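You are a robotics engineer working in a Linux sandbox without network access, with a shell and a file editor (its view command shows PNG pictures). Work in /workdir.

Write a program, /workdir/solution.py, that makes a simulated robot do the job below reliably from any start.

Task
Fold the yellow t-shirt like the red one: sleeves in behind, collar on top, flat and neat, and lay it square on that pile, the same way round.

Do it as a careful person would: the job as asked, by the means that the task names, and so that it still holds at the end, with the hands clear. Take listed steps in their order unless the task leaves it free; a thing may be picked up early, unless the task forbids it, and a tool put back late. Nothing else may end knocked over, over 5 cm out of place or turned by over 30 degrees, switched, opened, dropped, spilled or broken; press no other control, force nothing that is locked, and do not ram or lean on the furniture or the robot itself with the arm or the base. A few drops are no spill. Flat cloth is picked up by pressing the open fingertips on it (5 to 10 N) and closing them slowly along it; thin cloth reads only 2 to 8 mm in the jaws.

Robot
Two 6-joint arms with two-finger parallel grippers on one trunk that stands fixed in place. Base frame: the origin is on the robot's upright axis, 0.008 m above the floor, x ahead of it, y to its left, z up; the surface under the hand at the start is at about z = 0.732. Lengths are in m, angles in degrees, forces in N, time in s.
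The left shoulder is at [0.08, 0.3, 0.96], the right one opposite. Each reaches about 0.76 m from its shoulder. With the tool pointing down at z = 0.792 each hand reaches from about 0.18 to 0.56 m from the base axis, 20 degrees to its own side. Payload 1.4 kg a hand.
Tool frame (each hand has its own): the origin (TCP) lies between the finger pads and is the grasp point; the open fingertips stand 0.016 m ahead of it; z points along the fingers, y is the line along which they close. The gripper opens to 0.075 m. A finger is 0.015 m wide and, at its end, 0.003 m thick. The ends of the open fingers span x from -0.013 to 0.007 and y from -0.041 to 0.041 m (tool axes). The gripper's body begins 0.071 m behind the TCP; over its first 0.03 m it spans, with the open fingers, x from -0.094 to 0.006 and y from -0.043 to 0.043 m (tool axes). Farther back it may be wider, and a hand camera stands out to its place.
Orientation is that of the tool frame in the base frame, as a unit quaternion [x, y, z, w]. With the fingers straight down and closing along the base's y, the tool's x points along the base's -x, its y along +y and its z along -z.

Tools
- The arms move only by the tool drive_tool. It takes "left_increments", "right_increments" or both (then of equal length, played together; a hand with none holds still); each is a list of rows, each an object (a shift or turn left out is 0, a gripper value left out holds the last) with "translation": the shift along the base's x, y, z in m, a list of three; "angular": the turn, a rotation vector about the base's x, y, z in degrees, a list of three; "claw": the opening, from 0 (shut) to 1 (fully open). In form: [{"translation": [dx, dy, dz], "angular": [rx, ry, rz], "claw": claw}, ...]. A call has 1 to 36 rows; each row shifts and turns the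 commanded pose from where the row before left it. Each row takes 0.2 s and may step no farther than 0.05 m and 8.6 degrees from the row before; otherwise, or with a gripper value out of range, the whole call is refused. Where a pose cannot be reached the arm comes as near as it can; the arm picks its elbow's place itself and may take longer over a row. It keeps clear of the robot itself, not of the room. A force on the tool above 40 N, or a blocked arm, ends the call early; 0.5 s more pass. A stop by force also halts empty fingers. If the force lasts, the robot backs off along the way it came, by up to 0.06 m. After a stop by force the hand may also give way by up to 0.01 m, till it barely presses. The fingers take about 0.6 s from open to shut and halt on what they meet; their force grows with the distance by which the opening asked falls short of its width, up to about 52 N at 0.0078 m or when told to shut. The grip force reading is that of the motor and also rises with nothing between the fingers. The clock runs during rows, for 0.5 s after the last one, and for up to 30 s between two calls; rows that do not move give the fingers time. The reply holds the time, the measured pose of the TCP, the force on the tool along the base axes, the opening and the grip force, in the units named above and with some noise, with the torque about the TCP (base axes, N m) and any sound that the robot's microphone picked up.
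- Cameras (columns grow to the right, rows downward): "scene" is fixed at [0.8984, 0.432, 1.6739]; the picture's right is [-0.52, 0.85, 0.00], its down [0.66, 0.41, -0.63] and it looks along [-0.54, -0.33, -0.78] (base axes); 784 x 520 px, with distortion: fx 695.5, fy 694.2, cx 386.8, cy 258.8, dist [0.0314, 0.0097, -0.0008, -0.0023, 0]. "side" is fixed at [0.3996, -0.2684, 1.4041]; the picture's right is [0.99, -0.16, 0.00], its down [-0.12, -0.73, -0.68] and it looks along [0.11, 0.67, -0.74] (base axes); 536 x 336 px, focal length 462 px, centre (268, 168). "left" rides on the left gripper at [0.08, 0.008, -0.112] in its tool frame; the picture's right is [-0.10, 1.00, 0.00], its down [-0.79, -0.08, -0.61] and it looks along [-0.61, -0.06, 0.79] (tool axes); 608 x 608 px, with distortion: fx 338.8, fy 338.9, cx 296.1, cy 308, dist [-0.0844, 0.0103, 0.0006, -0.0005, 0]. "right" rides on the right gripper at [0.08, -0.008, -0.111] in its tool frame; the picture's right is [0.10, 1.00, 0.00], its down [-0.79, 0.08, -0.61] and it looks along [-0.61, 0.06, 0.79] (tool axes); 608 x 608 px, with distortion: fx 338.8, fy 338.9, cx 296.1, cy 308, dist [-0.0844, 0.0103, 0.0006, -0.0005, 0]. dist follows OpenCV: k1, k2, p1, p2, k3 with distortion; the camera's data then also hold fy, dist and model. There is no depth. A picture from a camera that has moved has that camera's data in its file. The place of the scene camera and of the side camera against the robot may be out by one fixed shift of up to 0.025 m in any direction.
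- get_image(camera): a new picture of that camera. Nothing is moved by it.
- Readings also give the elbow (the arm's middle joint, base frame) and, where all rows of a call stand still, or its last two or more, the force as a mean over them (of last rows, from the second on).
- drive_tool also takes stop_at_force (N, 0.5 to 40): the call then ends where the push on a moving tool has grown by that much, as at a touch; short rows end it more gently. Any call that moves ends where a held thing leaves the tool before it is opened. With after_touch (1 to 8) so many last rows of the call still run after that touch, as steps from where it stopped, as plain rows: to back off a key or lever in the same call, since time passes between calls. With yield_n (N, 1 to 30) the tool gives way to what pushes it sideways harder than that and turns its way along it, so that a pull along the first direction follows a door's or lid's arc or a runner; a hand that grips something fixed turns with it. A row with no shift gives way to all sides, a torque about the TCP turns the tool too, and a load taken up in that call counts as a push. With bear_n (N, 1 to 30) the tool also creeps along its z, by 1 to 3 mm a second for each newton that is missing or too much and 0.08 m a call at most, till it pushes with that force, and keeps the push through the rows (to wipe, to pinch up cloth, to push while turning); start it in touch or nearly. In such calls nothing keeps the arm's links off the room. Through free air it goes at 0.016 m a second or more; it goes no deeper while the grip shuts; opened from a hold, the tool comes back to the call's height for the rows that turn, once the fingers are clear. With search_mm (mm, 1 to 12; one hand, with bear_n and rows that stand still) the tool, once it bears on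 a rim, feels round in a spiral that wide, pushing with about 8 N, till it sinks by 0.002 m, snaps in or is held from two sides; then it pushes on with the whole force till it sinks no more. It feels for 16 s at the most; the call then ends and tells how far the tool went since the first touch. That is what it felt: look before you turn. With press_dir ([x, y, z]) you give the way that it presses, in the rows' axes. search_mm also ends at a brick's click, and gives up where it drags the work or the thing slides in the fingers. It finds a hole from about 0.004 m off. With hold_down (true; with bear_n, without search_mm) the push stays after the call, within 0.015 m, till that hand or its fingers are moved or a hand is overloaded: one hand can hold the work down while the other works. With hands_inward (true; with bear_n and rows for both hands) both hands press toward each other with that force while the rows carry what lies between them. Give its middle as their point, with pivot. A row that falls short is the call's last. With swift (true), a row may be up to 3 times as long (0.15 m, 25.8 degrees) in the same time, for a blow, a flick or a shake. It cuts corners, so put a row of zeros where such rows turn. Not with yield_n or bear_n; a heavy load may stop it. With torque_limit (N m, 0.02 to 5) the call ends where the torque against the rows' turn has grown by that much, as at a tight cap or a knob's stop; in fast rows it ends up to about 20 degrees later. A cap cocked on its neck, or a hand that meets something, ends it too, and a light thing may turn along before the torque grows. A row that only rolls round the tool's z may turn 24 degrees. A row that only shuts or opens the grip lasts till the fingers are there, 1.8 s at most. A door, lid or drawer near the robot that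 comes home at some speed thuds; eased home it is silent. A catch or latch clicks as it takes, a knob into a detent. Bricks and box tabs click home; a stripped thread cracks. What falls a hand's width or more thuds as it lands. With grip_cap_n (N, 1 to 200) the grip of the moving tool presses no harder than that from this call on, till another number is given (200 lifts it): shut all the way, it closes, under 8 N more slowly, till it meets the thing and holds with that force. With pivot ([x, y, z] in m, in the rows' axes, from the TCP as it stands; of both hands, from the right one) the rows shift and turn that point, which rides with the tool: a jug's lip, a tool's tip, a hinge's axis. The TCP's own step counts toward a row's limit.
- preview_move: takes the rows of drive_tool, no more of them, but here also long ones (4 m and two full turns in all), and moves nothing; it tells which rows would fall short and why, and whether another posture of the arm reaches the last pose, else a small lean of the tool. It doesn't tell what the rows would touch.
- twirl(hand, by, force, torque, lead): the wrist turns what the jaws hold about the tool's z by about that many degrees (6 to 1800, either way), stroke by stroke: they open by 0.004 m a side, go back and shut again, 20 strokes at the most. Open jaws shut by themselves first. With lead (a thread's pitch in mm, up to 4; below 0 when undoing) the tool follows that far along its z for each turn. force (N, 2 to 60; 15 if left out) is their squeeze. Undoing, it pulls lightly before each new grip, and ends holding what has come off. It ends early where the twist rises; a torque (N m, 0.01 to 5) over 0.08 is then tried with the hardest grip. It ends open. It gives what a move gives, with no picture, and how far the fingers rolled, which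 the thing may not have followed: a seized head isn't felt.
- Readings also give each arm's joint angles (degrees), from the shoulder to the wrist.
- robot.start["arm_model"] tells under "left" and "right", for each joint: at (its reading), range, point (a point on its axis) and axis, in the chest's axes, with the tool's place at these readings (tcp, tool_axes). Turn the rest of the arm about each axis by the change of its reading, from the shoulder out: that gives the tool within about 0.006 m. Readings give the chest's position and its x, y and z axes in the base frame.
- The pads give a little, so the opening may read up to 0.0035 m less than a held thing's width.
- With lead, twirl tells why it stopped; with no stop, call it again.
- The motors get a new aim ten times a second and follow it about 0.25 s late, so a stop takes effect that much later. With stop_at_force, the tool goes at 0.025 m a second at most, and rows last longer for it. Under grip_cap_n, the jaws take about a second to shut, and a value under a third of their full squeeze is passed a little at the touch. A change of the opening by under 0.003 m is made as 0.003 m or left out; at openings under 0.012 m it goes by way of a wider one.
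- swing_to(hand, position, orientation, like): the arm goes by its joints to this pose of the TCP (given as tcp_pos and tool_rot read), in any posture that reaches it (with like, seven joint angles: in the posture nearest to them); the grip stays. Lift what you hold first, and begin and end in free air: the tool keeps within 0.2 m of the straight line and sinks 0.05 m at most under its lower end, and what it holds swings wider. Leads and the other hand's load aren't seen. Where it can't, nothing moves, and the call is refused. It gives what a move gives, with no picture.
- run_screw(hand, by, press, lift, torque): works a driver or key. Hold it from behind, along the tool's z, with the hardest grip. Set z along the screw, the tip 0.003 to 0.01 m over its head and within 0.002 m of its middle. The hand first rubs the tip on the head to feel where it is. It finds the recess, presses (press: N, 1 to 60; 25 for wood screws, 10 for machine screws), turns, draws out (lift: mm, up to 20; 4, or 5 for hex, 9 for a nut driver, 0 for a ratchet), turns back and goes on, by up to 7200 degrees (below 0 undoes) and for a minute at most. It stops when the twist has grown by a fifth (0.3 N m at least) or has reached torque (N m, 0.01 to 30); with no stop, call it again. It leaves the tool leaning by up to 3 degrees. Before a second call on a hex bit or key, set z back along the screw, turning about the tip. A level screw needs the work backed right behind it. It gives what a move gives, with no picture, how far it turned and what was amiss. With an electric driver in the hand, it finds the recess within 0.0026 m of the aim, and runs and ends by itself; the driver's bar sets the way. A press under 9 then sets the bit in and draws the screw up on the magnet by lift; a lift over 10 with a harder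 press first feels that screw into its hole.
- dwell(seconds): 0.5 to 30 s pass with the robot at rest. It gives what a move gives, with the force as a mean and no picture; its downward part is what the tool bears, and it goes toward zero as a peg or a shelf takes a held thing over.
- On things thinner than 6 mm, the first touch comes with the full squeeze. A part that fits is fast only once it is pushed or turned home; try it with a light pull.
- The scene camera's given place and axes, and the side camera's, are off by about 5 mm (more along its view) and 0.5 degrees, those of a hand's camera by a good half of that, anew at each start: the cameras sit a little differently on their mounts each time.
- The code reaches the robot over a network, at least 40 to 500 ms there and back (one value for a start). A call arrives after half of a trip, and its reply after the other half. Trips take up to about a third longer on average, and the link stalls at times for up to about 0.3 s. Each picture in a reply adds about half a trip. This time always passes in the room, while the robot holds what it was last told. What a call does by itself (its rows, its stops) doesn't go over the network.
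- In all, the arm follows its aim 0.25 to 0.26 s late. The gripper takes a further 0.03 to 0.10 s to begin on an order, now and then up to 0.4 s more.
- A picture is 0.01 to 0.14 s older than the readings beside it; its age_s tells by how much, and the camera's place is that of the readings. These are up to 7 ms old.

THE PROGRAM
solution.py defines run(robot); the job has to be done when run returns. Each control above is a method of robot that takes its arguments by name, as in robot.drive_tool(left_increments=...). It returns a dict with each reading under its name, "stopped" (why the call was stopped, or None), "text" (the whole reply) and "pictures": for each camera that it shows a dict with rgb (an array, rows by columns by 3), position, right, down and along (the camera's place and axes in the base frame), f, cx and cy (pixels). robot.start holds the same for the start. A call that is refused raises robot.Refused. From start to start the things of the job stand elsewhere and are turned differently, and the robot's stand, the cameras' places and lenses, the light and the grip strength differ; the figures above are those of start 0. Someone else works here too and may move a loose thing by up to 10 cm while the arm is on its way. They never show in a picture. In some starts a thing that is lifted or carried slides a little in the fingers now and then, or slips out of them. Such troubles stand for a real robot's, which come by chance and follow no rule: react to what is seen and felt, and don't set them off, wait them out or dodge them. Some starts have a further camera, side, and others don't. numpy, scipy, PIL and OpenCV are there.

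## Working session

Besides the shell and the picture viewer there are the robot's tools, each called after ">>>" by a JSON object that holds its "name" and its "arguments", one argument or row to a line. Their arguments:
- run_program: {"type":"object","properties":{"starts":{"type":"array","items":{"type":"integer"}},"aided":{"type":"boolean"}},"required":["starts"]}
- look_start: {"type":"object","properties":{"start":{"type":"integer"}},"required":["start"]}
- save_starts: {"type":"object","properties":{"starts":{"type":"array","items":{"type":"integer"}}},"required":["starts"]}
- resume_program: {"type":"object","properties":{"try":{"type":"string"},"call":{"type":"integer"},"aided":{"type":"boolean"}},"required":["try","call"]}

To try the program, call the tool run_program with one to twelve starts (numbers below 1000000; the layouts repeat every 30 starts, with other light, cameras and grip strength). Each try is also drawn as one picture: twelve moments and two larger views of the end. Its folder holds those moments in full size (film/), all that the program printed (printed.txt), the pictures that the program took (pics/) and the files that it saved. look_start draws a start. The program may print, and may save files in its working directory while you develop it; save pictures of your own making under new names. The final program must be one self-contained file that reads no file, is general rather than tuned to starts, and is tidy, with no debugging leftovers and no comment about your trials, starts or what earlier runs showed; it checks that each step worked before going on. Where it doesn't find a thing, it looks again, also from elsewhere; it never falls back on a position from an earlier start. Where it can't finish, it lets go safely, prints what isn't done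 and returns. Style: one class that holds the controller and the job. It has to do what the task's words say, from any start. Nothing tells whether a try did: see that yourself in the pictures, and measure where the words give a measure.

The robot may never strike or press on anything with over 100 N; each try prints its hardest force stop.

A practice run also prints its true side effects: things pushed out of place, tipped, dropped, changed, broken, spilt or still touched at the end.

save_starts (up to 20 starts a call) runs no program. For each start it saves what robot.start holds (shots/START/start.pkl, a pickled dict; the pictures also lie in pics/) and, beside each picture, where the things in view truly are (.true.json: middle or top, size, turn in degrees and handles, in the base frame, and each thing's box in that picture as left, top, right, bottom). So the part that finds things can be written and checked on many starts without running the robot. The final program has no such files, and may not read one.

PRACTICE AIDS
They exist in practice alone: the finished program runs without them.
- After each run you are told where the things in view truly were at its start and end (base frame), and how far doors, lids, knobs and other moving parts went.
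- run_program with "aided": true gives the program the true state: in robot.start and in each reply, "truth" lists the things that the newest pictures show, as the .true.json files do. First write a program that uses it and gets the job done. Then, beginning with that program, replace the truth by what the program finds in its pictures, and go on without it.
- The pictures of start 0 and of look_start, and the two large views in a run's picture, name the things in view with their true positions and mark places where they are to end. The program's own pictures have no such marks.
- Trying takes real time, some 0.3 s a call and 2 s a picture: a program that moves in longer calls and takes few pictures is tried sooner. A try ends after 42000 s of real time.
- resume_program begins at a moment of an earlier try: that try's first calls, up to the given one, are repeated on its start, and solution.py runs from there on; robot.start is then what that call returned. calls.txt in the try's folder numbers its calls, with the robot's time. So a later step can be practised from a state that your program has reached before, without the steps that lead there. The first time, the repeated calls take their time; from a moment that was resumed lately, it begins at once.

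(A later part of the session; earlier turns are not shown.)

View /workdir/pics/m.png

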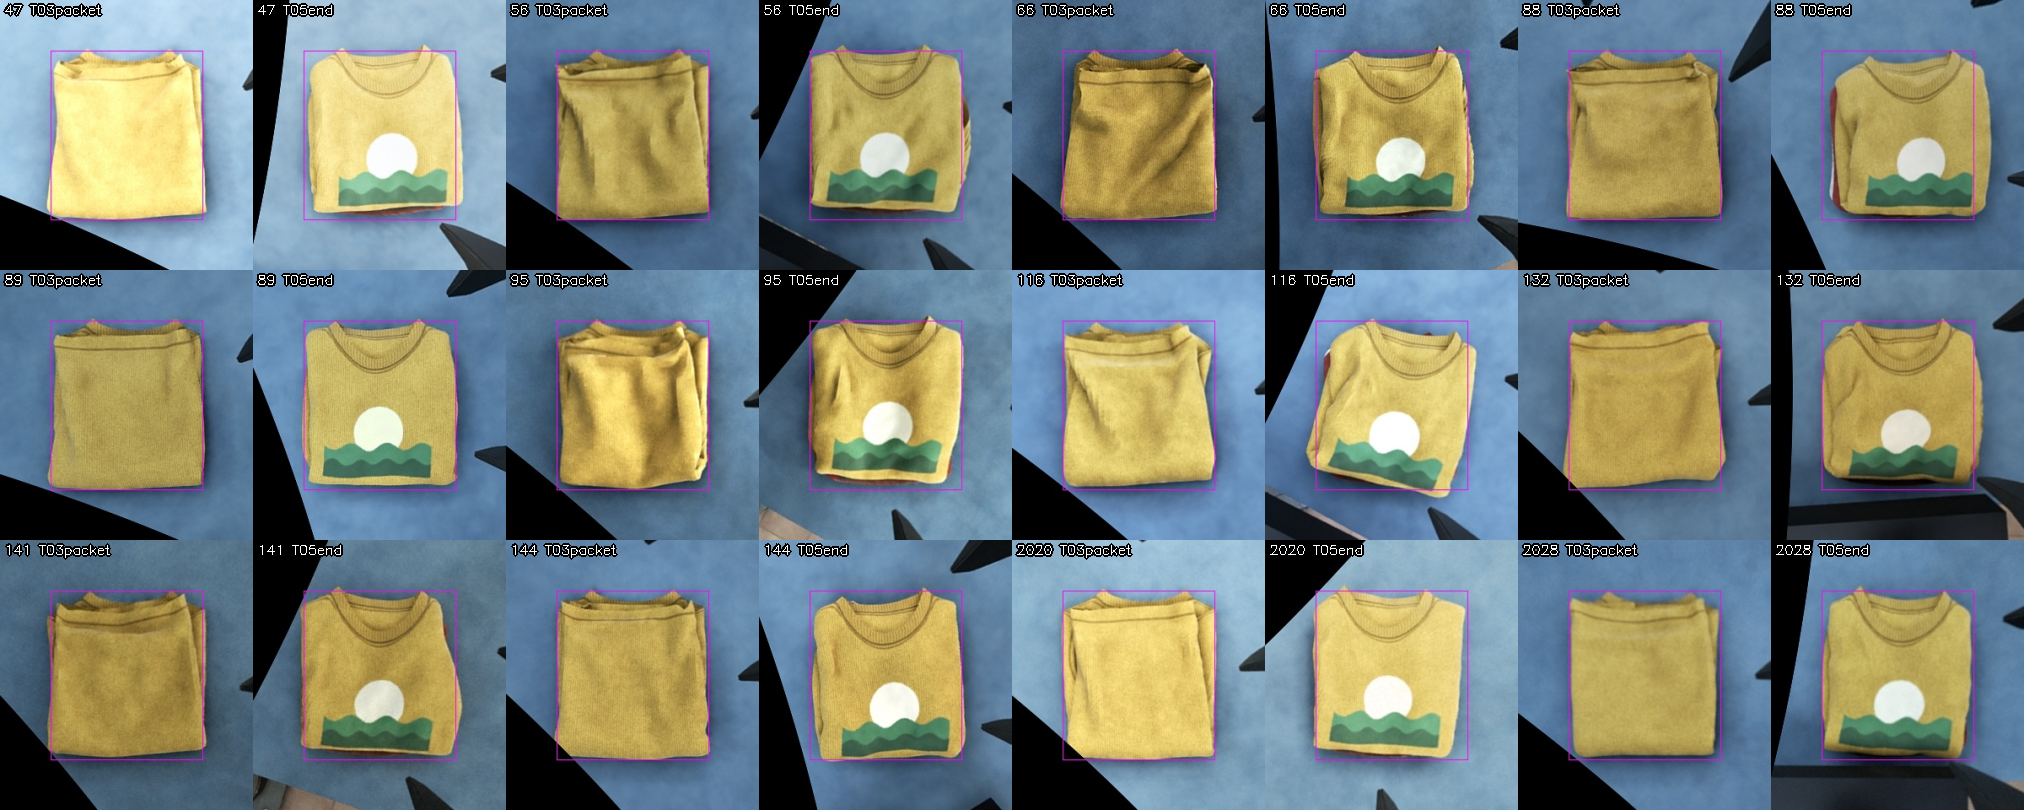

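```bash
cd /workdir && cat src/a_head.py && cat src/b_3job.py
```

```text
"""Folds a t-shirt that lies back up and lays it on a pile of folded ones.

Both sides are turned in, which leaves a strip. Its hem is laid on the shoulders, which leaves a packet. That is
turned over onto the pile, collar on top. Lengths are in m, forces in N, angles in degrees (joints: radians).
"""
import re
from contextlib import suppress
from itertools import product
from types import SimpleNamespace as Record

import cv2
import numpy as np
from scipy.ndimage import map_coordinates
from scipy.optimize import minimize
from scipy.spatial.transform import Rotation

UP = np.array([0.0, 0.0, 1.0])
SIDE = {"left": 1, "right": -1}
OTHER = {"left": "right", "right": "left"}

OPEN = 0.075                                        # widest opening of the jaws
TIP = np.array([-0.003, 0.0, 0.016])                # between the fingertips, tool frame
CAMERA = np.array([0.083, 0.0, -0.127])             # from the fingertips, tool axes
STIFFNESS = np.array([80.0, 80, 80, 10, 10, 10])    # of the joints, N m / rad
STICTION = np.radians([0.13, 0.38, 0.38, 0.2, 0.25, 0.25])
TRUNK_EDGE = np.array([0.095, 0.0, -0.065])         # its upper front edge, from an arm's first joint
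HAND_BALLS = np.array([[0.085, 0, -0.135, 0.032], [-0.045, 0.02, -0.105, 0.04], [-0.045, -0.02, -0.105, 0.04],
                       [0, 0, -0.147, 0.06], [0, 0, -0.04, 0.032]])     # from the fingertips, with radius
LEANS = sorted(product(range(-32, 61, 4), (0, -8, 8)), key=lambda lean: abs(lean[0]) + 2 * abs(lean[1]))
# What is fitted for each arm: joint zeros, sags, shift of the arm, shift and turn of its camera.
FIT_SPREAD = [0.01] * 3 + [0.05, 0.03, 0.035] + [0.002] * 3 + [0.03] * 3 + [0.003, 0.003, 0.006] + [0.005] * 3

FULL_STRETCH = 0.72                                 # how far a hand can work from its arm's first joint
FOLD_INSET = 0.0065                                 # of a side's fold line, from the pile's half width
HEM_CLEAR = 0.236                                   # least x at which both hands can take the hem
HEM_BITE = 0.021                                    # how much of the hem is pinched
HEM_SHORT = 0.028                                   # the hem is laid so far short of the collar's end
HEM_SHIFT = 0.004                                   # and so far to the left
HEM_STRETCH = 0.004                                 # each hand goes so far outward, to keep it taut
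GRIP_AHEAD = 0.026                                  # of the packet's middle, where its weight balances
GRIP_DEPTH = 0.048                                  # how far the fingers go in over the packet's side
GAPE = 0.062                                        # their opening meanwhile
LANDING = np.array([0.001, 0.008, 0.069])           # of the fingertips, from their place on a packet on the table
LAYING_DIP = 24                                     # steeper fingers crease the packet as they lay it down
SHIRT_WEIGHT = 1.3
# The packet's way across the pile. Each waypoint: the share of the way from the landing place to the pile's right
# edge; the height in lengths of what hangs from the fingers; the hand's lean (see flipped); the share of its twist.
APPROACH = ((-0.64, 0.34, 0.4, 0),)
TURN_OVER = ((0, 0.56, 0.3, 0), (0.7, 0.76, 0.2, 0.5), (1.02, 0.925, 0.05, 1), (0.91, 0.81, -0.25, 0.85),
             (0.67, 0.56, -0.45, 0.5))
LAY_DOWN = ((0.4, 0.3, -0.73, 0.17), (0.2, 0.1, -0.93, 0), (0, 0, -1, 0))

PACKET_RIM = 0.015                                  # height of the folded shirt's outline
PILE_RIM = 0.035                                    # height of the top shirt's outline
PILE_TOP = 0.041
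PILE_FRINGE = np.array([0.012, 0.006])              # what its outline loses to shade and at the collar's points
TABLE_BLUE = np.array([0.71, 1.0, 1.28])            # red, green and blue of the table top, at its coldest
CELL = 0.002                                        # of the top-down map
MAP_X, MAP_Y = np.meshgrid(np.arange(0.9, 0.08, -CELL), np.arange(0.7, -0.8, -CELL), indexing="ij")


def heading(degrees):
    return np.array([np.cos(np.radians(degrees)), np.sin(np.radians(degrees)), 0.0])


def bearing(vector):
    return np.degrees(np.arctan2(vector[1], vector[0]))


def wrap(degrees):
    return (degrees + 180) % 360 - 180


def attitude(yaw, pitch=0.0, roll=0.0):
    """Fingers down, hand facing yaw; they lean ahead by pitch and to its left by roll."""
    return Rotation.from_euler("ZXY", [yaw, roll, -pitch], degrees=True).as_matrix() * [-1, 1, -1]


def flipped(yaw, skew, dip, lean):
    """The hand on a packet that lies to its left (lean 1), hangs from it (0) or lies to its right (-1)."""
    return Rotation.from_euler("Z", yaw, degrees=True).as_matrix() @ Rotation.from_euler(
        "XYX", [90 * lean, -skew, -dip * lean], degrees=True).as_matrix() * [-1, 1, -1]


def turn(rotvec):
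    return cv2.Rodrigues(np.asarray(rotvec, float))[0]


def turn_between(start, end):
    return Rotation.from_matrix(end @ start.T).as_rotvec()


def pose(tip, axes, width, press=0.0, rows=1):
    """A waypoint: true fingertip place, tool axes, opening, downward push in N, fewest rows."""
    return Record(tip=np.array(tip, float), axes=axes, width=width, press=press, rows=rows)


def frame(origin, yaw):
    """A level frame: u runs along yaw (hem to collar), v to the left of it."""
    return Record(origin=np.array(origin, float), yaw=yaw, axes=np.array([heading(yaw), heading(yaw + 90), UP]))


def spot(within, u, v, z=0.0):
    return within.origin + np.array([u, v, z]) @ within.axes


def local(within, points):
    return ((points - within.origin) @ within.axes[:2].T).T


def clearance(mask):
    """How far each cell of a map mask lies inside it."""
    return cv2.distanceTransform(mask.astype(np.uint8), cv2.DIST_L2, 5) * CELL


def map_distance(point):
    return np.hypot(MAP_X - point[0], MAP_Y - point[1])


class ShirtFolder:
    def __init__(self, robot):
        self.robot = robot
        self.reading = robot.start
        self.table = 0.74
        self.bare_table = np.zeros(MAP_X.shape, np.uint8)
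        self.table_top = self.cloth = self.shirt = self.cut = self.pile = None
        self.arms = {hand: self.build_arm(hand) for hand in SIDE}
        for hand in SIDE:
            self.resync(hand)

    # ------------------------------------------------------------------ kinematics

    def build_arm(self, hand):
        model = self.robot.start["arm_model"][hand]
        chest = np.array(self.robot.start["chest position"])
        used = [i for i, axis in enumerate(model["axis"]) if np.linalg.norm(axis) > 0.5]
        axis = np.array(model["axis"])[used]
        axes = Rotation.from_matrix(np.array(model["tool_axes"]).T).as_matrix()
        return Record(used=used, at=np.radians(model["at"])[used], range=np.radians(model["range"])[used],
                      point=np.array(model["point"])[used] + chest,
                      axis=axis / np.linalg.norm(axis, axis=1)[:, None],
                      tip=np.array(model["tcp"]) + chest + axes @ TIP, axes=axes,
                      fit=np.zeros(18), way=np.zeros(6), width=OPEN, adrift=False)

    def joints(self, hand):
        return np.radians(self.reading[hand + "_joint angles"])[self.arms[hand].used]

    def forward(self, hand, q):
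        """Fingertip, tool axes, Jacobian at the fingertip and the joints' places."""
        arm = self.arms[hand]
        rot, shift, points, axes = np.eye(3), np.zeros(3), np.zeros((6, 3)), np.zeros((6, 3))
        for i in range(6):
            points[i], axes[i] = rot @ arm.point[i] + shift, rot @ arm.axis[i]
            rot = rot @ turn(arm.axis[i] * (q[i] - arm.at[i]))
            shift = points[i] - rot @ arm.point[i]
        tip = rot @ arm.tip + shift
        return tip, rot @ arm.axes, np.vstack([np.cross(axes, tip - points).T, axes.T]), points

    def inverse(self, hand, tip, axes, q=None):
        """True joint angles for a true pose, and whether they reach it."""
        arm = self.arms[hand]
        tip = tip - arm.fit[9:12]
        if q is None:
            swing = np.radians(bearing(tip - arm.point[0])) * arm.axis[0, 2]
            q = np.r_[swing, np.radians([35, 90, 40, 90, 0])]
        weight = np.array([1, 1, 1, 0.2, 0.2, 0.2])
        for _ in range(25):
            at, at_axes, jacobian, _ = self.forward(hand, q)
            error = np.r_[tip - at, turn_between(at_axes, axes)] * weight
            if np.linalg.norm(error) < 2e-4:
                return q, True
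            jacobian = jacobian * weight[:, None]
            step = np.linalg.solve(jacobian.T @ jacobian + 1e-4 * np.eye(6), jacobian.T @ error)
            q = np.clip(q + step * min(1, 0.5 / np.abs(step).max()), *arm.range.T)
        return q, False

    def error_terms(self, hand, q):
        """Maps six zero errors and three sags under gravity to the joints' errors."""
        tip, _, jacobian, points = self.forward(hand, q)
        masses = np.array([1.0, 0.6, 0.4, 0.4, 0.6])
        centres = np.vstack([points[2:], (tip + points[5]) / 2])
        terms = np.eye(6, 9)
        for j in (1, 2, 3):
            lever = masses[j - 1:] @ (centres[j - 1:] - points[j])
            terms[j, 5 + j] = np.cross(lever, -9.8 * UP) @ jacobian[3:, j]
        return terms

    def joint_error(self, hand, q):
        return self.error_terms(hand, q) @ self.arms[hand].fit[:9]

    def twist_terms(self, hand, q, point):
        """Maps the joints' errors and a shift of the arm to the shift and turn of a point on the tool."""
        _, _, jacobian, points = self.forward(hand, q)
        by_joint = np.vstack([np.cross(jacobian[3:].T, point - points).T, jacobian[3:]])
        return np.c_[by_joint @ self.error_terms(hand, q), np.eye(6, 3)]

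    def true_pose(self, hand):
        axes = Rotation.from_quat(self.reading[hand + "_tool_rot"]).as_matrix()
        tip = self.reading[hand + "_tcp_pos"] + axes @ TIP
        twist = self.twist_terms(hand, self.joints(hand), tip) @ self.arms[hand].fit[:12]
        return pose(tip + twist[:3], turn(twist[3:]) @ axes, self.arms[hand].width)

    def comfortable(self, hand, tip, axes):
        """Whether a pose is reached well inside the joints' ranges and clear of the trunk."""
        arm = self.arms[hand]
        if np.linalg.norm(tip - 0.18 * axes[:, 2] - arm.point[0]) > 0.57:
            return False
        q, reached = self.inverse(hand, tip, axes)
        q = q - self.joint_error(hand, q)
        low, high = arm.range.T + np.radians([[5, 5, 22, 5, 12, 4], [-5, -5, -12, -4, -12, -4]])
        if not reached or np.any(q < low) or np.any(q > high):
            return False
        tip, axes = self.forward(hand, q)[:2]
        balls = tip + HAND_BALLS[:, :3] @ axes.T - arm.point[0]
        from_trunk = np.linalg.norm(np.maximum(balls - TRUNK_EDGE, 0)[:, ::2], axis=1)
        from_shoulder = np.linalg.norm(balls[:, :2], axis=1)
        return bool(np.all(from_trunk > HAND_BALLS[:, 3]) and np.all(from_shoulder > 2.8 * HAND_BALLS[:, 3]))

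    # ---------------------------------------------------------------------- motion

    def resync(self, hand, way=0.0):
        """Works the commanded pose out from the measured one, which lags by friction the way the joints went."""
        arm, q = self.arms[hand], self.joints(hand)
        lag = self.forward(hand, q)[2] @ (STICTION * way)
        arm.command = (self.reading[hand + "_tcp_pos"] + lag[:3],
                       turn(lag[3:]) @ Rotation.from_quat(self.reading[hand + "_tool_rot"]).as_matrix())
        arm.goal, arm.q, arm.way = self.true_pose(hand), q + self.joint_error(hand, q), way

    def anchor(self, hand):
        """Gives the commanded pose outright, so that the robot's and this program's agree exactly."""
        arm = self.arms[hand]
        with suppress(self.robot.Refused):
            self.reading = self.robot.swing_to(
                hand=hand, position=arm.command[0].tolist(), like=list(self.reading[hand + "_joint angles"]),
                orientation=Rotation.from_matrix(arm.command[1]).as_quat().tolist())
            arm.adrift = False

    def row_to(self, hand, goal):
        """One row toward a true pose, allowing for joint errors, friction and the push asked."""
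        arm = self.arms[hand]
        q, _ = self.inverse(hand, goal.tip, goal.axes, arm.q)
        arm.way = np.clip(arm.way + (q - arm.q) / np.radians(0.4), -1, 1)
        tip, axes, jacobian, _ = self.forward(hand, q)
        aim = q - self.joint_error(hand, q) + STICTION * arm.way - goal.press * jacobian[2] / STIFFNESS
        aim_tip, aim_axes = self.forward(hand, aim)[:2]
        axes = aim_axes @ axes.T @ goal.axes
        tcp = goal.tip - arm.fit[9:12] + aim_tip - tip - axes @ TIP
        shift, spin = tcp - arm.command[0], turn_between(arm.command[1], axes)
        shift *= min(1, 0.0495 / (np.linalg.norm(shift) + 1e-9))
        spin *= min(1, np.radians(8.5) / (np.linalg.norm(spin) + 1e-9))
        row = {"translation": shift.tolist(), "angular": np.degrees(spin).tolist()}
        if goal.width != arm.width:
            row["claw"] = float(np.clip(goal.width / OPEN, 0, 1))
        arm.command = (arm.command[0] + shift, turn(spin) @ arm.command[1])
        arm.q, arm.goal, arm.width, goal.way = q, goal, goal.width, arm.way
        return row

    def move(self, paths, step=0.035, patience=0):
        """Plays a list of waypoints for each hand named; False at a stop or after more short rows than patience."""
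        goals = {hand: [self.arms[hand].goal] for hand in paths}
        for ends in zip(*paths.values()):
            starts = [part[-1] for part in goals.values()]
            spins = [turn_between(a.axes, b.axes) for a, b in zip(starts, ends)]
            count = int(np.ceil(max(max(np.linalg.norm(b.tip - a.tip) / step, np.degrees(np.linalg.norm(s)) / 7.5,
                                        b.rows) for a, b, s in zip(starts, ends, spins))))
            for part, a, b, spin in zip(goals.values(), starts, ends, spins):
                part += [pose(a.tip + t * (b.tip - a.tip), turn(t * spin) @ a.axes, a.width + t * (b.width - a.width),
                              a.press + t * (b.press - a.press)) for t in np.linspace(0, 1, count + 1)[1:]]
        first, total = 1, max(map(len, goals.values()))
        while first < total:
            self.reading = self.robot.drive_tool(**{
                hand + "_increments": [self.row_to(hand, goal) for goal in part[first:first + 36]]
                for hand, part in goals.items()})
            stopped = self.reading["stopped"]
            if not stopped and "out of reach" not in self.reading["text"]:
                first += 36
                continue
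            row = re.search(r"row (\d+)", self.reading["text"])
            first = min(total, first + (max(1, int(row[1])) if row else 36))
            for hand, part in goals.items():
                self.arms[hand].width, self.arms[hand].adrift = part[first - 1].width, True
                self.resync(hand, 0.0 if stopped else part[first - 1].way)
< truncated lines 284-572 >
...(0, 1, 7)]
        self.note("NEAR", drawn(pull, spin).origin[:2].round(3), round(yaw + spin))
        self.slide("left" if spin < 0 else "right", places, attitude(yaw), spin)
        self.note("GOT", self.shirt.origin[:2].round(3), round(self.shirt.yaw), round(self.stretch(self.shirt), 3))
        self.top("after")

    def fold_sides(self):
        """Turns both sides in. Where a sleeve is out of reach, the hem is narrowed and the shirt drawn near first."""
        for _ in range(3):
            if self.stretch(self.shirt) < FULL_STRETCH:
                break
            for side in (-1, 1):
                self.fold_side(side, sleeve=False)
            self.draw_near()
        for side in (-1, 1):
            self.fold_side(side)

    # -------------------------------------------------------------- folding in half

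    def draw_away(self, far):
        """Slides the strip away from the robot by its neck."""
        places = [spot(self.shirt, self.cut.length - 0.035 + u, 0) for u in np.linspace(0, far, 5)]
        hand = "left" if places[-1][1] > 0 else "right"
        outward = attitude(bearing(places[-1] - self.arms[hand].point[0]), 10)
        self.slide(hand, places, self.reach(hand, places[-1] + 0.03 * UP, outward, 0).axes)
        self.note("DRAW", round(far, 3), self.shirt.origin[0].round(3))

    def hem_corners(self):
        """Where each hand is to take the strip's hem."""
        u, v = self.outline()
        across = {hand: side * ((side * v[u < u.min() + 0.04]).max() - 0.024) for hand, side in SIDE.items()}
        return {hand: spot(self.shirt, u[np.abs(v - at) < 0.01].min(), at) for hand, at in across.items()}

    def take_hem(self):
        """Pinches both corners of the hem, once they lie clear of the trunk and the table's edge; returns the grips."""
        misses = 0
        for _ in range(7):
            corners = self.hem_corners()
            both = np.array(list(corners.values()))
            from_edge = self.on_map(clearance(self.table_top), both).min()
            lacking = max(HEM_CLEAR - both[:, 0].min(), 0.016 - from_edge) + 0.004 * misses
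            if lacking > 0:
                self.draw_away(lacking + 0.028)
                continue
            pitch = 25 + max(0, 220 * (0.135 - np.linalg.norm(corners["left"] - corners["right"])))
            grips = [next(filter(None, (self.plan_grip(
                hand, corner, self.shirt.yaw - SIDE[hand] * slant, HEM_BITE + 0.003 * min(misses, 3),
                corner + (0.52 - corner[0]) * self.shirt.axes[0] + 0.03 * UP, SIDE[hand] * (slant + 10),
                np.arange(pitch, 56, 5), -90 * SIDE[hand]) for slant in (10, 20, 0, 30, -10))), None)
                for hand, corner in corners.items()]
            self.note("plan", [grip and (grip.first.round(), grip.last.round()) for grip in grips])
            if all(grips) and self.pinch(grips, 2.5 + 0.3 * misses):
                self.seen("hem", "left", "right")
                return grips
            misses += 1
            self.track(self.outline())
        raise RuntimeError("the hem can't be picked up")

    def sight_collar(self):
        """(u, v) of the middle of the collar's end as the hands see it while they hold the hem over it, or None."""
        self.rest()
        views = [self.picture(hand) for hand in SIDE]
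        u, v = local(self.shirt, self.places(np.argwhere(self.patch(views, "yellow", 0.005))))
        end = np.max(u[np.abs(v) < 0.08], initial=0)
        shoulders = v[(u > end - 0.035) & (np.abs(v) < 0.13)]
        if len(shoulders) and abs(np.ptp(shoulders) - self.pile.size[1]) < 0.05:
            return end, (shoulders.max() + shoulders.min()) / 2
        return None

    def fold_in_half(self):
        """Lifts the hem, which draws the collar within reach, and lays it on the shoulders; returns the place."""
        for _ in range(3):
            grips = self.take_hem()
            ahead = self.shirt.axes[0]
            draw = np.clip(spot(self.shirt, self.cut.length, 0)[0] - 0.54, 0, 0.2)
            back = np.clip(min(grip.inner[0] for grip in grips) - HEM_CLEAR - 0.005, 0, draw)
            rise = np.interp(draw - back, [0, 0.025, 0.07, 0.105], [0.085, 0.125, 0.18, 0.22])
            half = np.linalg.norm(grips[0].inner - grips[1].inner) / 2 + HEM_STRETCH

            def path(grip, collar_u, collar_v):
                start = grip.inner - back * ahead
                end = spot(self.shirt, collar_u - HEM_SHORT - HEM_BITE, collar_v + HEM_SHIFT + SIDE[grip.hand] * half)
                lift = [self.reach(grip.hand, start + z * UP, attitude(*grip.first), 0) for z in (0.04, rise)]
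                return lift + self.arc(grip, start + rise * UP, end + 0.03 * UP, 0.13)

            over = self.move({grip.hand: path(grip, self.cut.length - draw, 0)[:7] for grip in grips}, 0.025, 8)
            if over and all(map(self.holding, SIDE)):
                collar = self.sight_collar() or self.sight_collar() or (self.cut.length - draw, 0)
                self.note("MID", round(collar[0] - self.cut.length + draw, 3), round(collar[1], 3))
                self.move({grip.hand: path(grip, *collar)[7:] for grip in grips}, 0.02, 8)
                self.seen("laid", "left", "right", "scene")
                self.let_go(SIDE, ahead)
                self.travel({hand: pose([0.4, 0.25 * side, self.table + 0.2], attitude(-45 * side, 15), OPEN)
                             for hand, side in SIDE.items()})
                return spot(self.shirt, collar[0] - self.cut.length / 4, collar[1], PACKET_RIM)
            self.move({grip.hand: [self.reach(grip.hand, grip.inner + z * UP, attitude(*grip.first), 0)
                                   for z in (0.08, 0.015)] for grip in grips}, 0.025, 8)
            self.let_go(SIDE, -0.4 * ahead)
            known = self.outline()
            self.track(known[:, known[0] > self.cut.length / 2])
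            self.draw_away(max(0, self.outline()[0].min()) + 0.02)
        raise RuntimeError("the hem keeps slipping from the fingers")

    # ----------------------------------------------------------------- onto the pile

    def least_dip(self, tip, yaw, skew, lean, dips):
        """The flattest of dips at which the right hand can slide to tip and back out; infinite if none."""
        out = 0.06 * heading(yaw - lean * (90 + skew)) + 0.02 * UP
        return next((dip for dip in dips if all(self.comfortable("right", at, flipped(yaw, skew, dip, lean))
                                                for at in (tip, tip + out))), np.inf)

    def plan_scoop(self, packet):
        """Where the right hand takes the packet's side, and at which skew, so that it can also lay it down."""
        u, v = local(packet, self.rim(self.cloth))
        sides = v[np.abs(u - GRIP_AHEAD) < 0.04]
        out = -sides.min() - GRIP_DEPTH
        hold = spot(packet, GRIP_AHEAD, -out, 0.01)
        # The packet falls back a little as it is swung round to the left.
        landing = spot(self.pile, *LANDING + [GRIP_AHEAD + 0.00013 * wrap(self.pile.yaw - packet.yaw), out, 0])
        # While the packet hangs over the pile's right edge, a skew brings the wrist toward the shoulder.
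        shoulder = local(self.pile, self.arms["right"].point[0]) - [GRIP_AHEAD, -self.pile.size[1] / 2]
        skews = [skew for skew in range(-15, 66, 5)
                 if skew <= 0 or np.linalg.norm(shoulder + [0.18 * np.sin(np.radians(skew)), 0]) > 0.12]
        plans = [Record(skew=skew, out=out, hang=sides.max() + out, landing=landing,
                        dip=self.least_dip(hold, packet.yaw, skew, 1, range(28, 60, 4)),
                        last_dip=self.least_dip(landing, self.pile.yaw, skew, -1, range(20, 80, 4)))
                 for skew in skews]
        plan = min(plans, key=lambda it: 0.35 * abs(it.skew - 20) + it.dip + 0.6 * it.last_dip)
        if plan.dip + plan.last_dip == np.inf:
            raise RuntimeError("the folded shirt or the pile is out of reach")
        self.note("CARRY", plan.skew, plan.dip, plan.last_dip)
        return plan

    def scoop(self, place):
        """Slides a finger under the packet's right side and shuts on all its layers; returns it and the plan."""
        glide = 0.0025
        for attempt in range(5):
            self.find_pile()
            packet = self.measure_packet(place, self.shirt.yaw)
            self.top("packet", packet, 0.015, half=(0.16, 0.15))
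            self.note("PACKET", (1000 * packet.size).astype(int), round(packet.yaw - self.shirt.yaw, 1))
            if np.abs(packet.size - self.pile.size).max() > 0.08:
                raise RuntimeError("the shirt hasn't folded to the size of the pile")
            place = spot(packet, 0, 0, PACKET_RIM)
            plan = self.plan_scoop(packet)
            # Pushed along the table at a skew, the fingertip jams: it goes in square and swivels under the cloth.
            inward, aslant = packet.axes[1], heading(packet.yaw + 90 - plan.skew)
            square, skewed = (flipped(packet.yaw, skew, plan.dip, 1) for skew in (0, plan.skew))
            hold = spot(packet, GRIP_AHEAD, -plan.out, glide)
            under = hold - 0.03 * aslant + 0.02 * inward
            beside = under - (GRIP_DEPTH + 0.016 + (under - hold) @ inward) * inward
            above = self.jaw(beside + 0.07 * UP, square, GAPE)
            if not (self.travel({"right": above})
                    and self.unmoved("right", "yellow", self.cloth, beside + 0.01 * UP, 0.12)):
                continue
            shut = self.move({"right": [
                self.jaw(beside + 0.01 * UP, square, GAPE), self.jaw(beside, square, GAPE, 1),
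                self.jaw(under, square, GAPE, 1, rows=6),
                self.jaw(hold - 0.01 * aslant + 0.002 * UP, skewed, GAPE, rows=1),
                self.jaw(hold + 0.005 * UP, skewed, 0, rows=5), self.jaw(hold + 0.012 * UP, skewed, 0)]}, patience=2)
            self.seen("held", "right")
            self.note("HELD", self.reading["right_grip_width"], self.reading["right_finger_force"])
            if not shut or not self.holding("right", 0.005 - 0.0005 * attempt):
                glide += -0.001 if shut else 0.004
            elif attempt > 1 or self.unmoved("left", "red", self.pile.mask, spot(self.pile, 0, 0, 0.03), 0.16, 0.13):
                return packet, plan
            self.move({"right": [self.jaw(at + 0.005 * UP, axes, GAPE) for at, axes in
                                 [(hold, skewed), (under, square)] * shut + [(beside, square)]] + [above]}, patience=6)
        raise RuntimeError("the folded shirt can't be picked up whole")

    def across_pile(self, plan, waypoints, rows=2):
        """Poses of the right hand for waypoints of the packet's way across the pile."""
        pile, path = self.pile, []
        for far, high, lean, share in waypoints:
            # The folded end lags behind. A twist about the hem brings it level, while the hem stays on the pile.
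            twist = share * (32 - 0.35 * plan.skew)
            right = far * (plan.out + pile.size[1] / 2) + 0.06 * np.sin(np.radians(twist))
            axes = flipped(pile.yaw + twist, plan.skew, min(plan.last_dip, LAYING_DIP), lean)
            goal = self.reach("right", plan.landing + high * plan.hang * UP - right * pile.axes[1], axes, 0,
                              -high * SHIRT_WEIGHT, rows)
            swung_ahead = max(0, -goal.axes @ axes.T @ UP @ pile.axes[0])
            goal.tip -= high * (0.014 + 0.08 * swung_ahead) * pile.axes[0]
            path.append(goal)
        return path

    def carry(self, path):
        """Takes the packet through waypoints; True if it is still held."""
        done = self.move({"right": path}, step=0.047, patience=8)
        held = self.holding("right", 0.002)
        if held and not done:
            raise RuntimeError("the arm was stopped on its way to the pile")
        return held

    def draw_to_pile(self, place):
        """Drags the packet up to the pile by its side, while the left hand's camera watches; returns the plan."""
        post = np.array([0.34, 0.28, 1.06])
        for _ in range(3):
            self.travel({"left": self.reach("left", post, attitude(bearing(self.pile.origin - post), 30), OPEN)})
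            packet, plan = self.scoop(place)
            lift = [self.reach("right", spot(packet, GRIP_AHEAD, left - plan.out, z),
                               flipped(packet.yaw, plan.skew, plan.dip, lean), 0)
                    for left, z, lean in ((0.005, 0.05, 0.75), (0, 0.095, 0.5))]
            if self.carry(lift + self.across_pile(plan, APPROACH)):
                return plan
            self.survey()
            place = self.rim(self.cloth).mean(0) + PACKET_RIM * UP
        raise RuntimeError("the folded shirt keeps slipping from the fingers")

    def lay_on_pile(self, plan):
        """Turns the packet over like a page, which brings the collar on top.

        Its lower edge keeps to the pile throughout, for the side fold would drop open if it hung free.
        """
        if not (self.carry(self.across_pile(plan, TURN_OVER)) and self.carry(self.across_pile(plan, LAY_DOWN, 4))):
            raise RuntimeError("the folded shirt slipped from the fingers over the pile")
        axes = self.arms["right"].goal.axes
        out = (GRIP_DEPTH + 0.03) / np.cos(np.radians(plan.skew)) * heading(self.pile.yaw + 90 + plan.skew)
        self.move({"right": [self.jaw(plan.landing + by, axes, 0.04, rows=4) for by in (0, out, out + 0.05 * UP)]},
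                  patience=8)

    def finish_off(self):
        """Pats the shirt flat and makes sure that it lies square on the pile."""
        top = spot(self.pile, 0, 0, PILE_TOP + PACKET_RIM)
        self.pat(self.measure_packet(top, self.pile.yaw))
        packet = self.measure_packet(top, self.pile.yaw)
        self.note("DONE")
        points, size = local(self.pile, self.rim(self.cloth)), self.pile.size + PILE_FRINGE
        edges = np.array([points.max(1), -points.min(1)]) - size / 2
        if np.abs(packet.size - size).max() > 0.025:
            raise RuntimeError("the shirt on the pile hasn't the size of the others")
        if np.abs(edges).max() > 0.025 or abs(packet.yaw - self.pile.yaw) > 10:
            raise RuntimeError("the shirt doesn't lie square on the pile")

    # --------------------------------------------------------------------- the job

    def do_job(self):
        try:
            views = self.calibrate()
            self.map_table(views)
            self.pile = self.measure_pile(views)
            self.find_pile()
            self.find_shirt()
            self.fold_sides()
            place = self.fold_in_half()
            plan = self.draw_to_pile(place)
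            self.lay_on_pile(plan)
            self.finish_off()
        except (RuntimeError, ValueError, self.robot.Refused) as trouble:
            print(f"Not done: the shirt doesn't lie neatly folded on the pile ({trouble}).")
        finally:
            self.withdraw()


def run(robot):
    ShirtFolder(robot).do_job()
```

```bash
cd /workdir && cat src/b_2hands.py && cat exp.py && cat mk.sh && ls runs | tail -30
```

```text
    # -------------------------------------------------------------- handling cloth

    def reach(self, hand, tip, axes, width, press=0.0, rows=1):
        """A waypoint whose tool leans as little as it takes for the arm to get there."""
        outward = bearing(tip - self.arms[hand].point[0])
        leant = (turn(np.radians(lean * heading(outward - 90) + roll * heading(outward))) @ axes
                 for lean, roll in LEANS)
        return pose(tip, next((it for it in leant if self.comfortable(hand, tip, it)), axes), width, press, rows)

    def holding(self, hand, thickness=0.0005):
        return self.reading[hand + "_grip_width"] > thickness

    def plan_grip(self, hand, edge, inward, bite, end, spin=0, pitches=range(-20, 46, 5), facing=None):
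        """The best way to pinch an edge and take it to end, the hand turning by spin; or None."""
        inner = edge + bite * heading(inward)
        width = bite + 0.016
        facing = bearing(edge - self.arms[hand].point[0]) / 2 if facing is None else facing
        yaw = facing + min(wrap(inward + 90 - facing), wrap(inward - 90 - facing), key=abs)
        best = None
        for pitch in sorted(pitches, key=abs):
            if best and abs(pitch) >= best.cost:
                break
            if not all(self.comfortable(hand, at, attitude(yaw, pitch))
                       for at in (inner, inner - width / 2 * heading(inward), inner + 0.04 * UP)):
                continue
            leans = sorted((abs(pitch) + 1.5 * abs(p - pitch) + 1.2 * abs(r), p, r)
                           for p in pitches for r in range(-30, 31, 10))
            lean = next((it for it in leans if self.comfortable(hand, end, attitude(yaw + spin, *it[1:]))), None)
            if lean is None:
                break
            if not best or lean[0] < best.cost:
                best = Record(hand=hand, inner=inner, inward=heading(inward), width=width, cost=lean[0],
                              first=np.array([yaw, pitch, 0.0]), last=np.array([yaw + spin, *lean[1:]]))
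        return best

    def pinch(self, grips, press):
        """One finger stands on the cloth while the other sweeps its edge up against it; True if all hands hold."""
        wide, shut = {}, {}
        for grip in grips:
            axes = attitude(*grip.first)
            shut[grip.hand] = grip.inner + 0.009 * abs(axes[2, 0]) * UP
            wide[grip.hand] = pose(shut[grip.hand] - grip.width / 2 * grip.inward, axes, grip.width)
        for hand in SIDE.keys() - wide.keys():
            self.step_aside(hand)
        high, near = ({hand: self.reach(hand, at.tip + z * UP, at.axes, at.width, rows=3) for hand, at in wide.items()}
                      for z in (0.07, 0.032))
        if (self.travel(high) and self.move({hand: [at] for hand, at in near.items()})
                and all(self.unmoved(hand, "yellow", self.cloth, at + 0.003 * UP, 0.06) for hand, at in shut.items())):
            paths = {}
            for hand, at in wide.items():
                off = (near[hand].tip - self.true_pose(hand).tip) * [1, 1, 0]
                low = shut[hand] + off
                paths[hand] = [pose(at.tip + off + 0.008 * UP, at.axes, at.width, rows=2),
                               pose(at.tip + off, at.axes, at.width, press, rows=3),
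                               pose(low, at.axes, 0, press, rows=6), pose(low, at.axes, 0, rows=3),
                               pose(low + 0.018 * UP, at.axes, 0, rows=2)]
            held = self.move(paths) and all(map(self.holding, wide))
            self.note("PINCH", *["%.1f" % (1000 * self.reading[hand + "_grip_width"]) for hand in wide])
            self.seen("shut", *wide)
            if held:
                return True
            self.move({hand: [pose(shut[hand] + 0.006 * UP, at.axes, self.arms[hand].width),
                              pose(at.tip + 0.006 * UP, at.axes, at.width, rows=3)] for hand, at in wide.items()},
                      patience=4)
        self.move({hand: [at] for hand, at in high.items()}, patience=4)
        return False

    def arc(self, grip, start, end, height):
        """Eight waypoints that turn a pinched edge over."""
        path = []
        for angle in np.linspace(0, np.pi, 9)[1:]:
            share = (1 - np.cos(angle)) / 2
            axes = attitude(*grip.first + min(1, 1.3 * share) * (grip.last - grip.first))
            tip = start + share * (end - start)
            tip[2] += (self.table + height - tip[2]) * np.sin(angle)
            path.append(self.reach(grip.hand, tip, axes, 0))
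        return path

    def let_go(self, hands, ahead):
        """Opens while moving on, so that the trailing finger strokes the pinched edge flat."""
        self.move({hand: [self.reach(hand, self.arms[hand].goal.tip + far * ahead + high * UP,
                                     self.arms[hand].goal.axes, 0.024, rows=2)
                          for far, high in ((0.01, 0), (0.035, 0.004), (0.035, 0.06))] for hand in hands}, patience=6)

    def slide(self, hand, places, axes, spin=0):
        """Slides the shirt with the open fingertips pressed on it, through places, the hand turning by spin."""
        low = (0.009 * abs(axes[2, 0]) + 0.002) * UP
        way = [self.reach(hand, place + low, turn(np.radians(angle) * UP) @ axes, 0.06, 4, rows=3)
               for place, angle in zip(places, np.linspace(0, spin, len(places)))]
        self.step_aside(OTHER[hand])
        if (self.travel({hand: self.reach(hand, places[0] + 0.07 * UP, axes, 0.06)})
                and self.unmoved(hand, "yellow", self.cloth, places[0] + 0.004 * UP, 0.1)):
            self.move({hand: [pose(way[0].tip + 0.01 * UP, way[0].axes, 0.06, rows=3)] + way})
            at = self.arms[hand].goal
            self.move({hand: [self.reach(hand, at.tip + 0.07 * UP, at.axes, 0.06, rows=4)]}, patience=4)
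        self.track(self.outline())

    def jaw(self, lower, axes, width, press=0.0, rows=3):
        """A waypoint of the right hand, lying on its side, by the place of its lower fingertip."""
        return self.reach("right", lower + width / 2 * axes[:, 1] * np.sign(axes[2, 1]), axes, width, press, rows)

    def pat(self, packet):
        """Flattens the shirt on the pile with the right hand's fingertips."""
        by_shoulder = np.linalg.norm(local(packet, self.arms["right"].point[0])) < 0.27
        axes = attitude(packet.yaw, -22 if by_shoulder else 0)
        path = [self.reach("right", spot(packet, u, v, PILE_TOP + z), axes, 0.05, press, rows)
                for u, v in product((0.054, -0.008, -0.07), (0.045, -0.045))
                for z, press, rows in ((0.062, 0, 2), (0.007, 7, 4), (0.007, 7, 2), (0.062, 0, 3))]
        if self.travel({"right": path[0]}):
            self.move({"right": path[1:]}, patience=8)

    def withdraw(self):
        """Sets down whatever is still held, and takes both hands clear."""
        for hand, arm in self.arms.items():
            with suppress(self.robot.Refused):
                at = arm.goal
                if not arm.width and self.holding(hand):
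                    low = np.r_[at.tip[:2], min(at.tip[2], self.table + 0.07)]
                    path = [self.reach(hand, low, at.axes, width, rows=3) for width in (0, 0.04)]
                    self.move({hand: path}, patience=8)
                high = np.r_[at.tip[:2], max(at.tip[2], self.table + 0.14)]
                self.move({hand: [self.reach(hand, high, at.axes, max(arm.width, 0.04))]}, patience=4)
        for hand in SIDE:
            with suppress(self.robot.Refused):
                self.step_aside(hand)

SHOW=()
BASE={}
V={}
def resumed(c):
    c.lay_on_pile(c.draw_to_pile(c.place)); c.finish_off(); c.withdraw()
cd /workdir; cat src/a_head.py $(ls src/b_*.py 2>/dev/null) src/dev.py exp.py > solution.py; python3 -c "import solution"; date
041_start28
041_start29
042_start25
048_start205
048_start355
048_start505
048_start565
048_start595
048_start625
049_start2005
049_start205
049_start25
049_start355
049_start505
049_start565
049_start595
049_start625
049_start655
056_start116
056_start132
056_start141
056_start144
056_start2020
056_start2028
056_start47
056_start56
056_start66
056_start88
056_start89
056_start95
```

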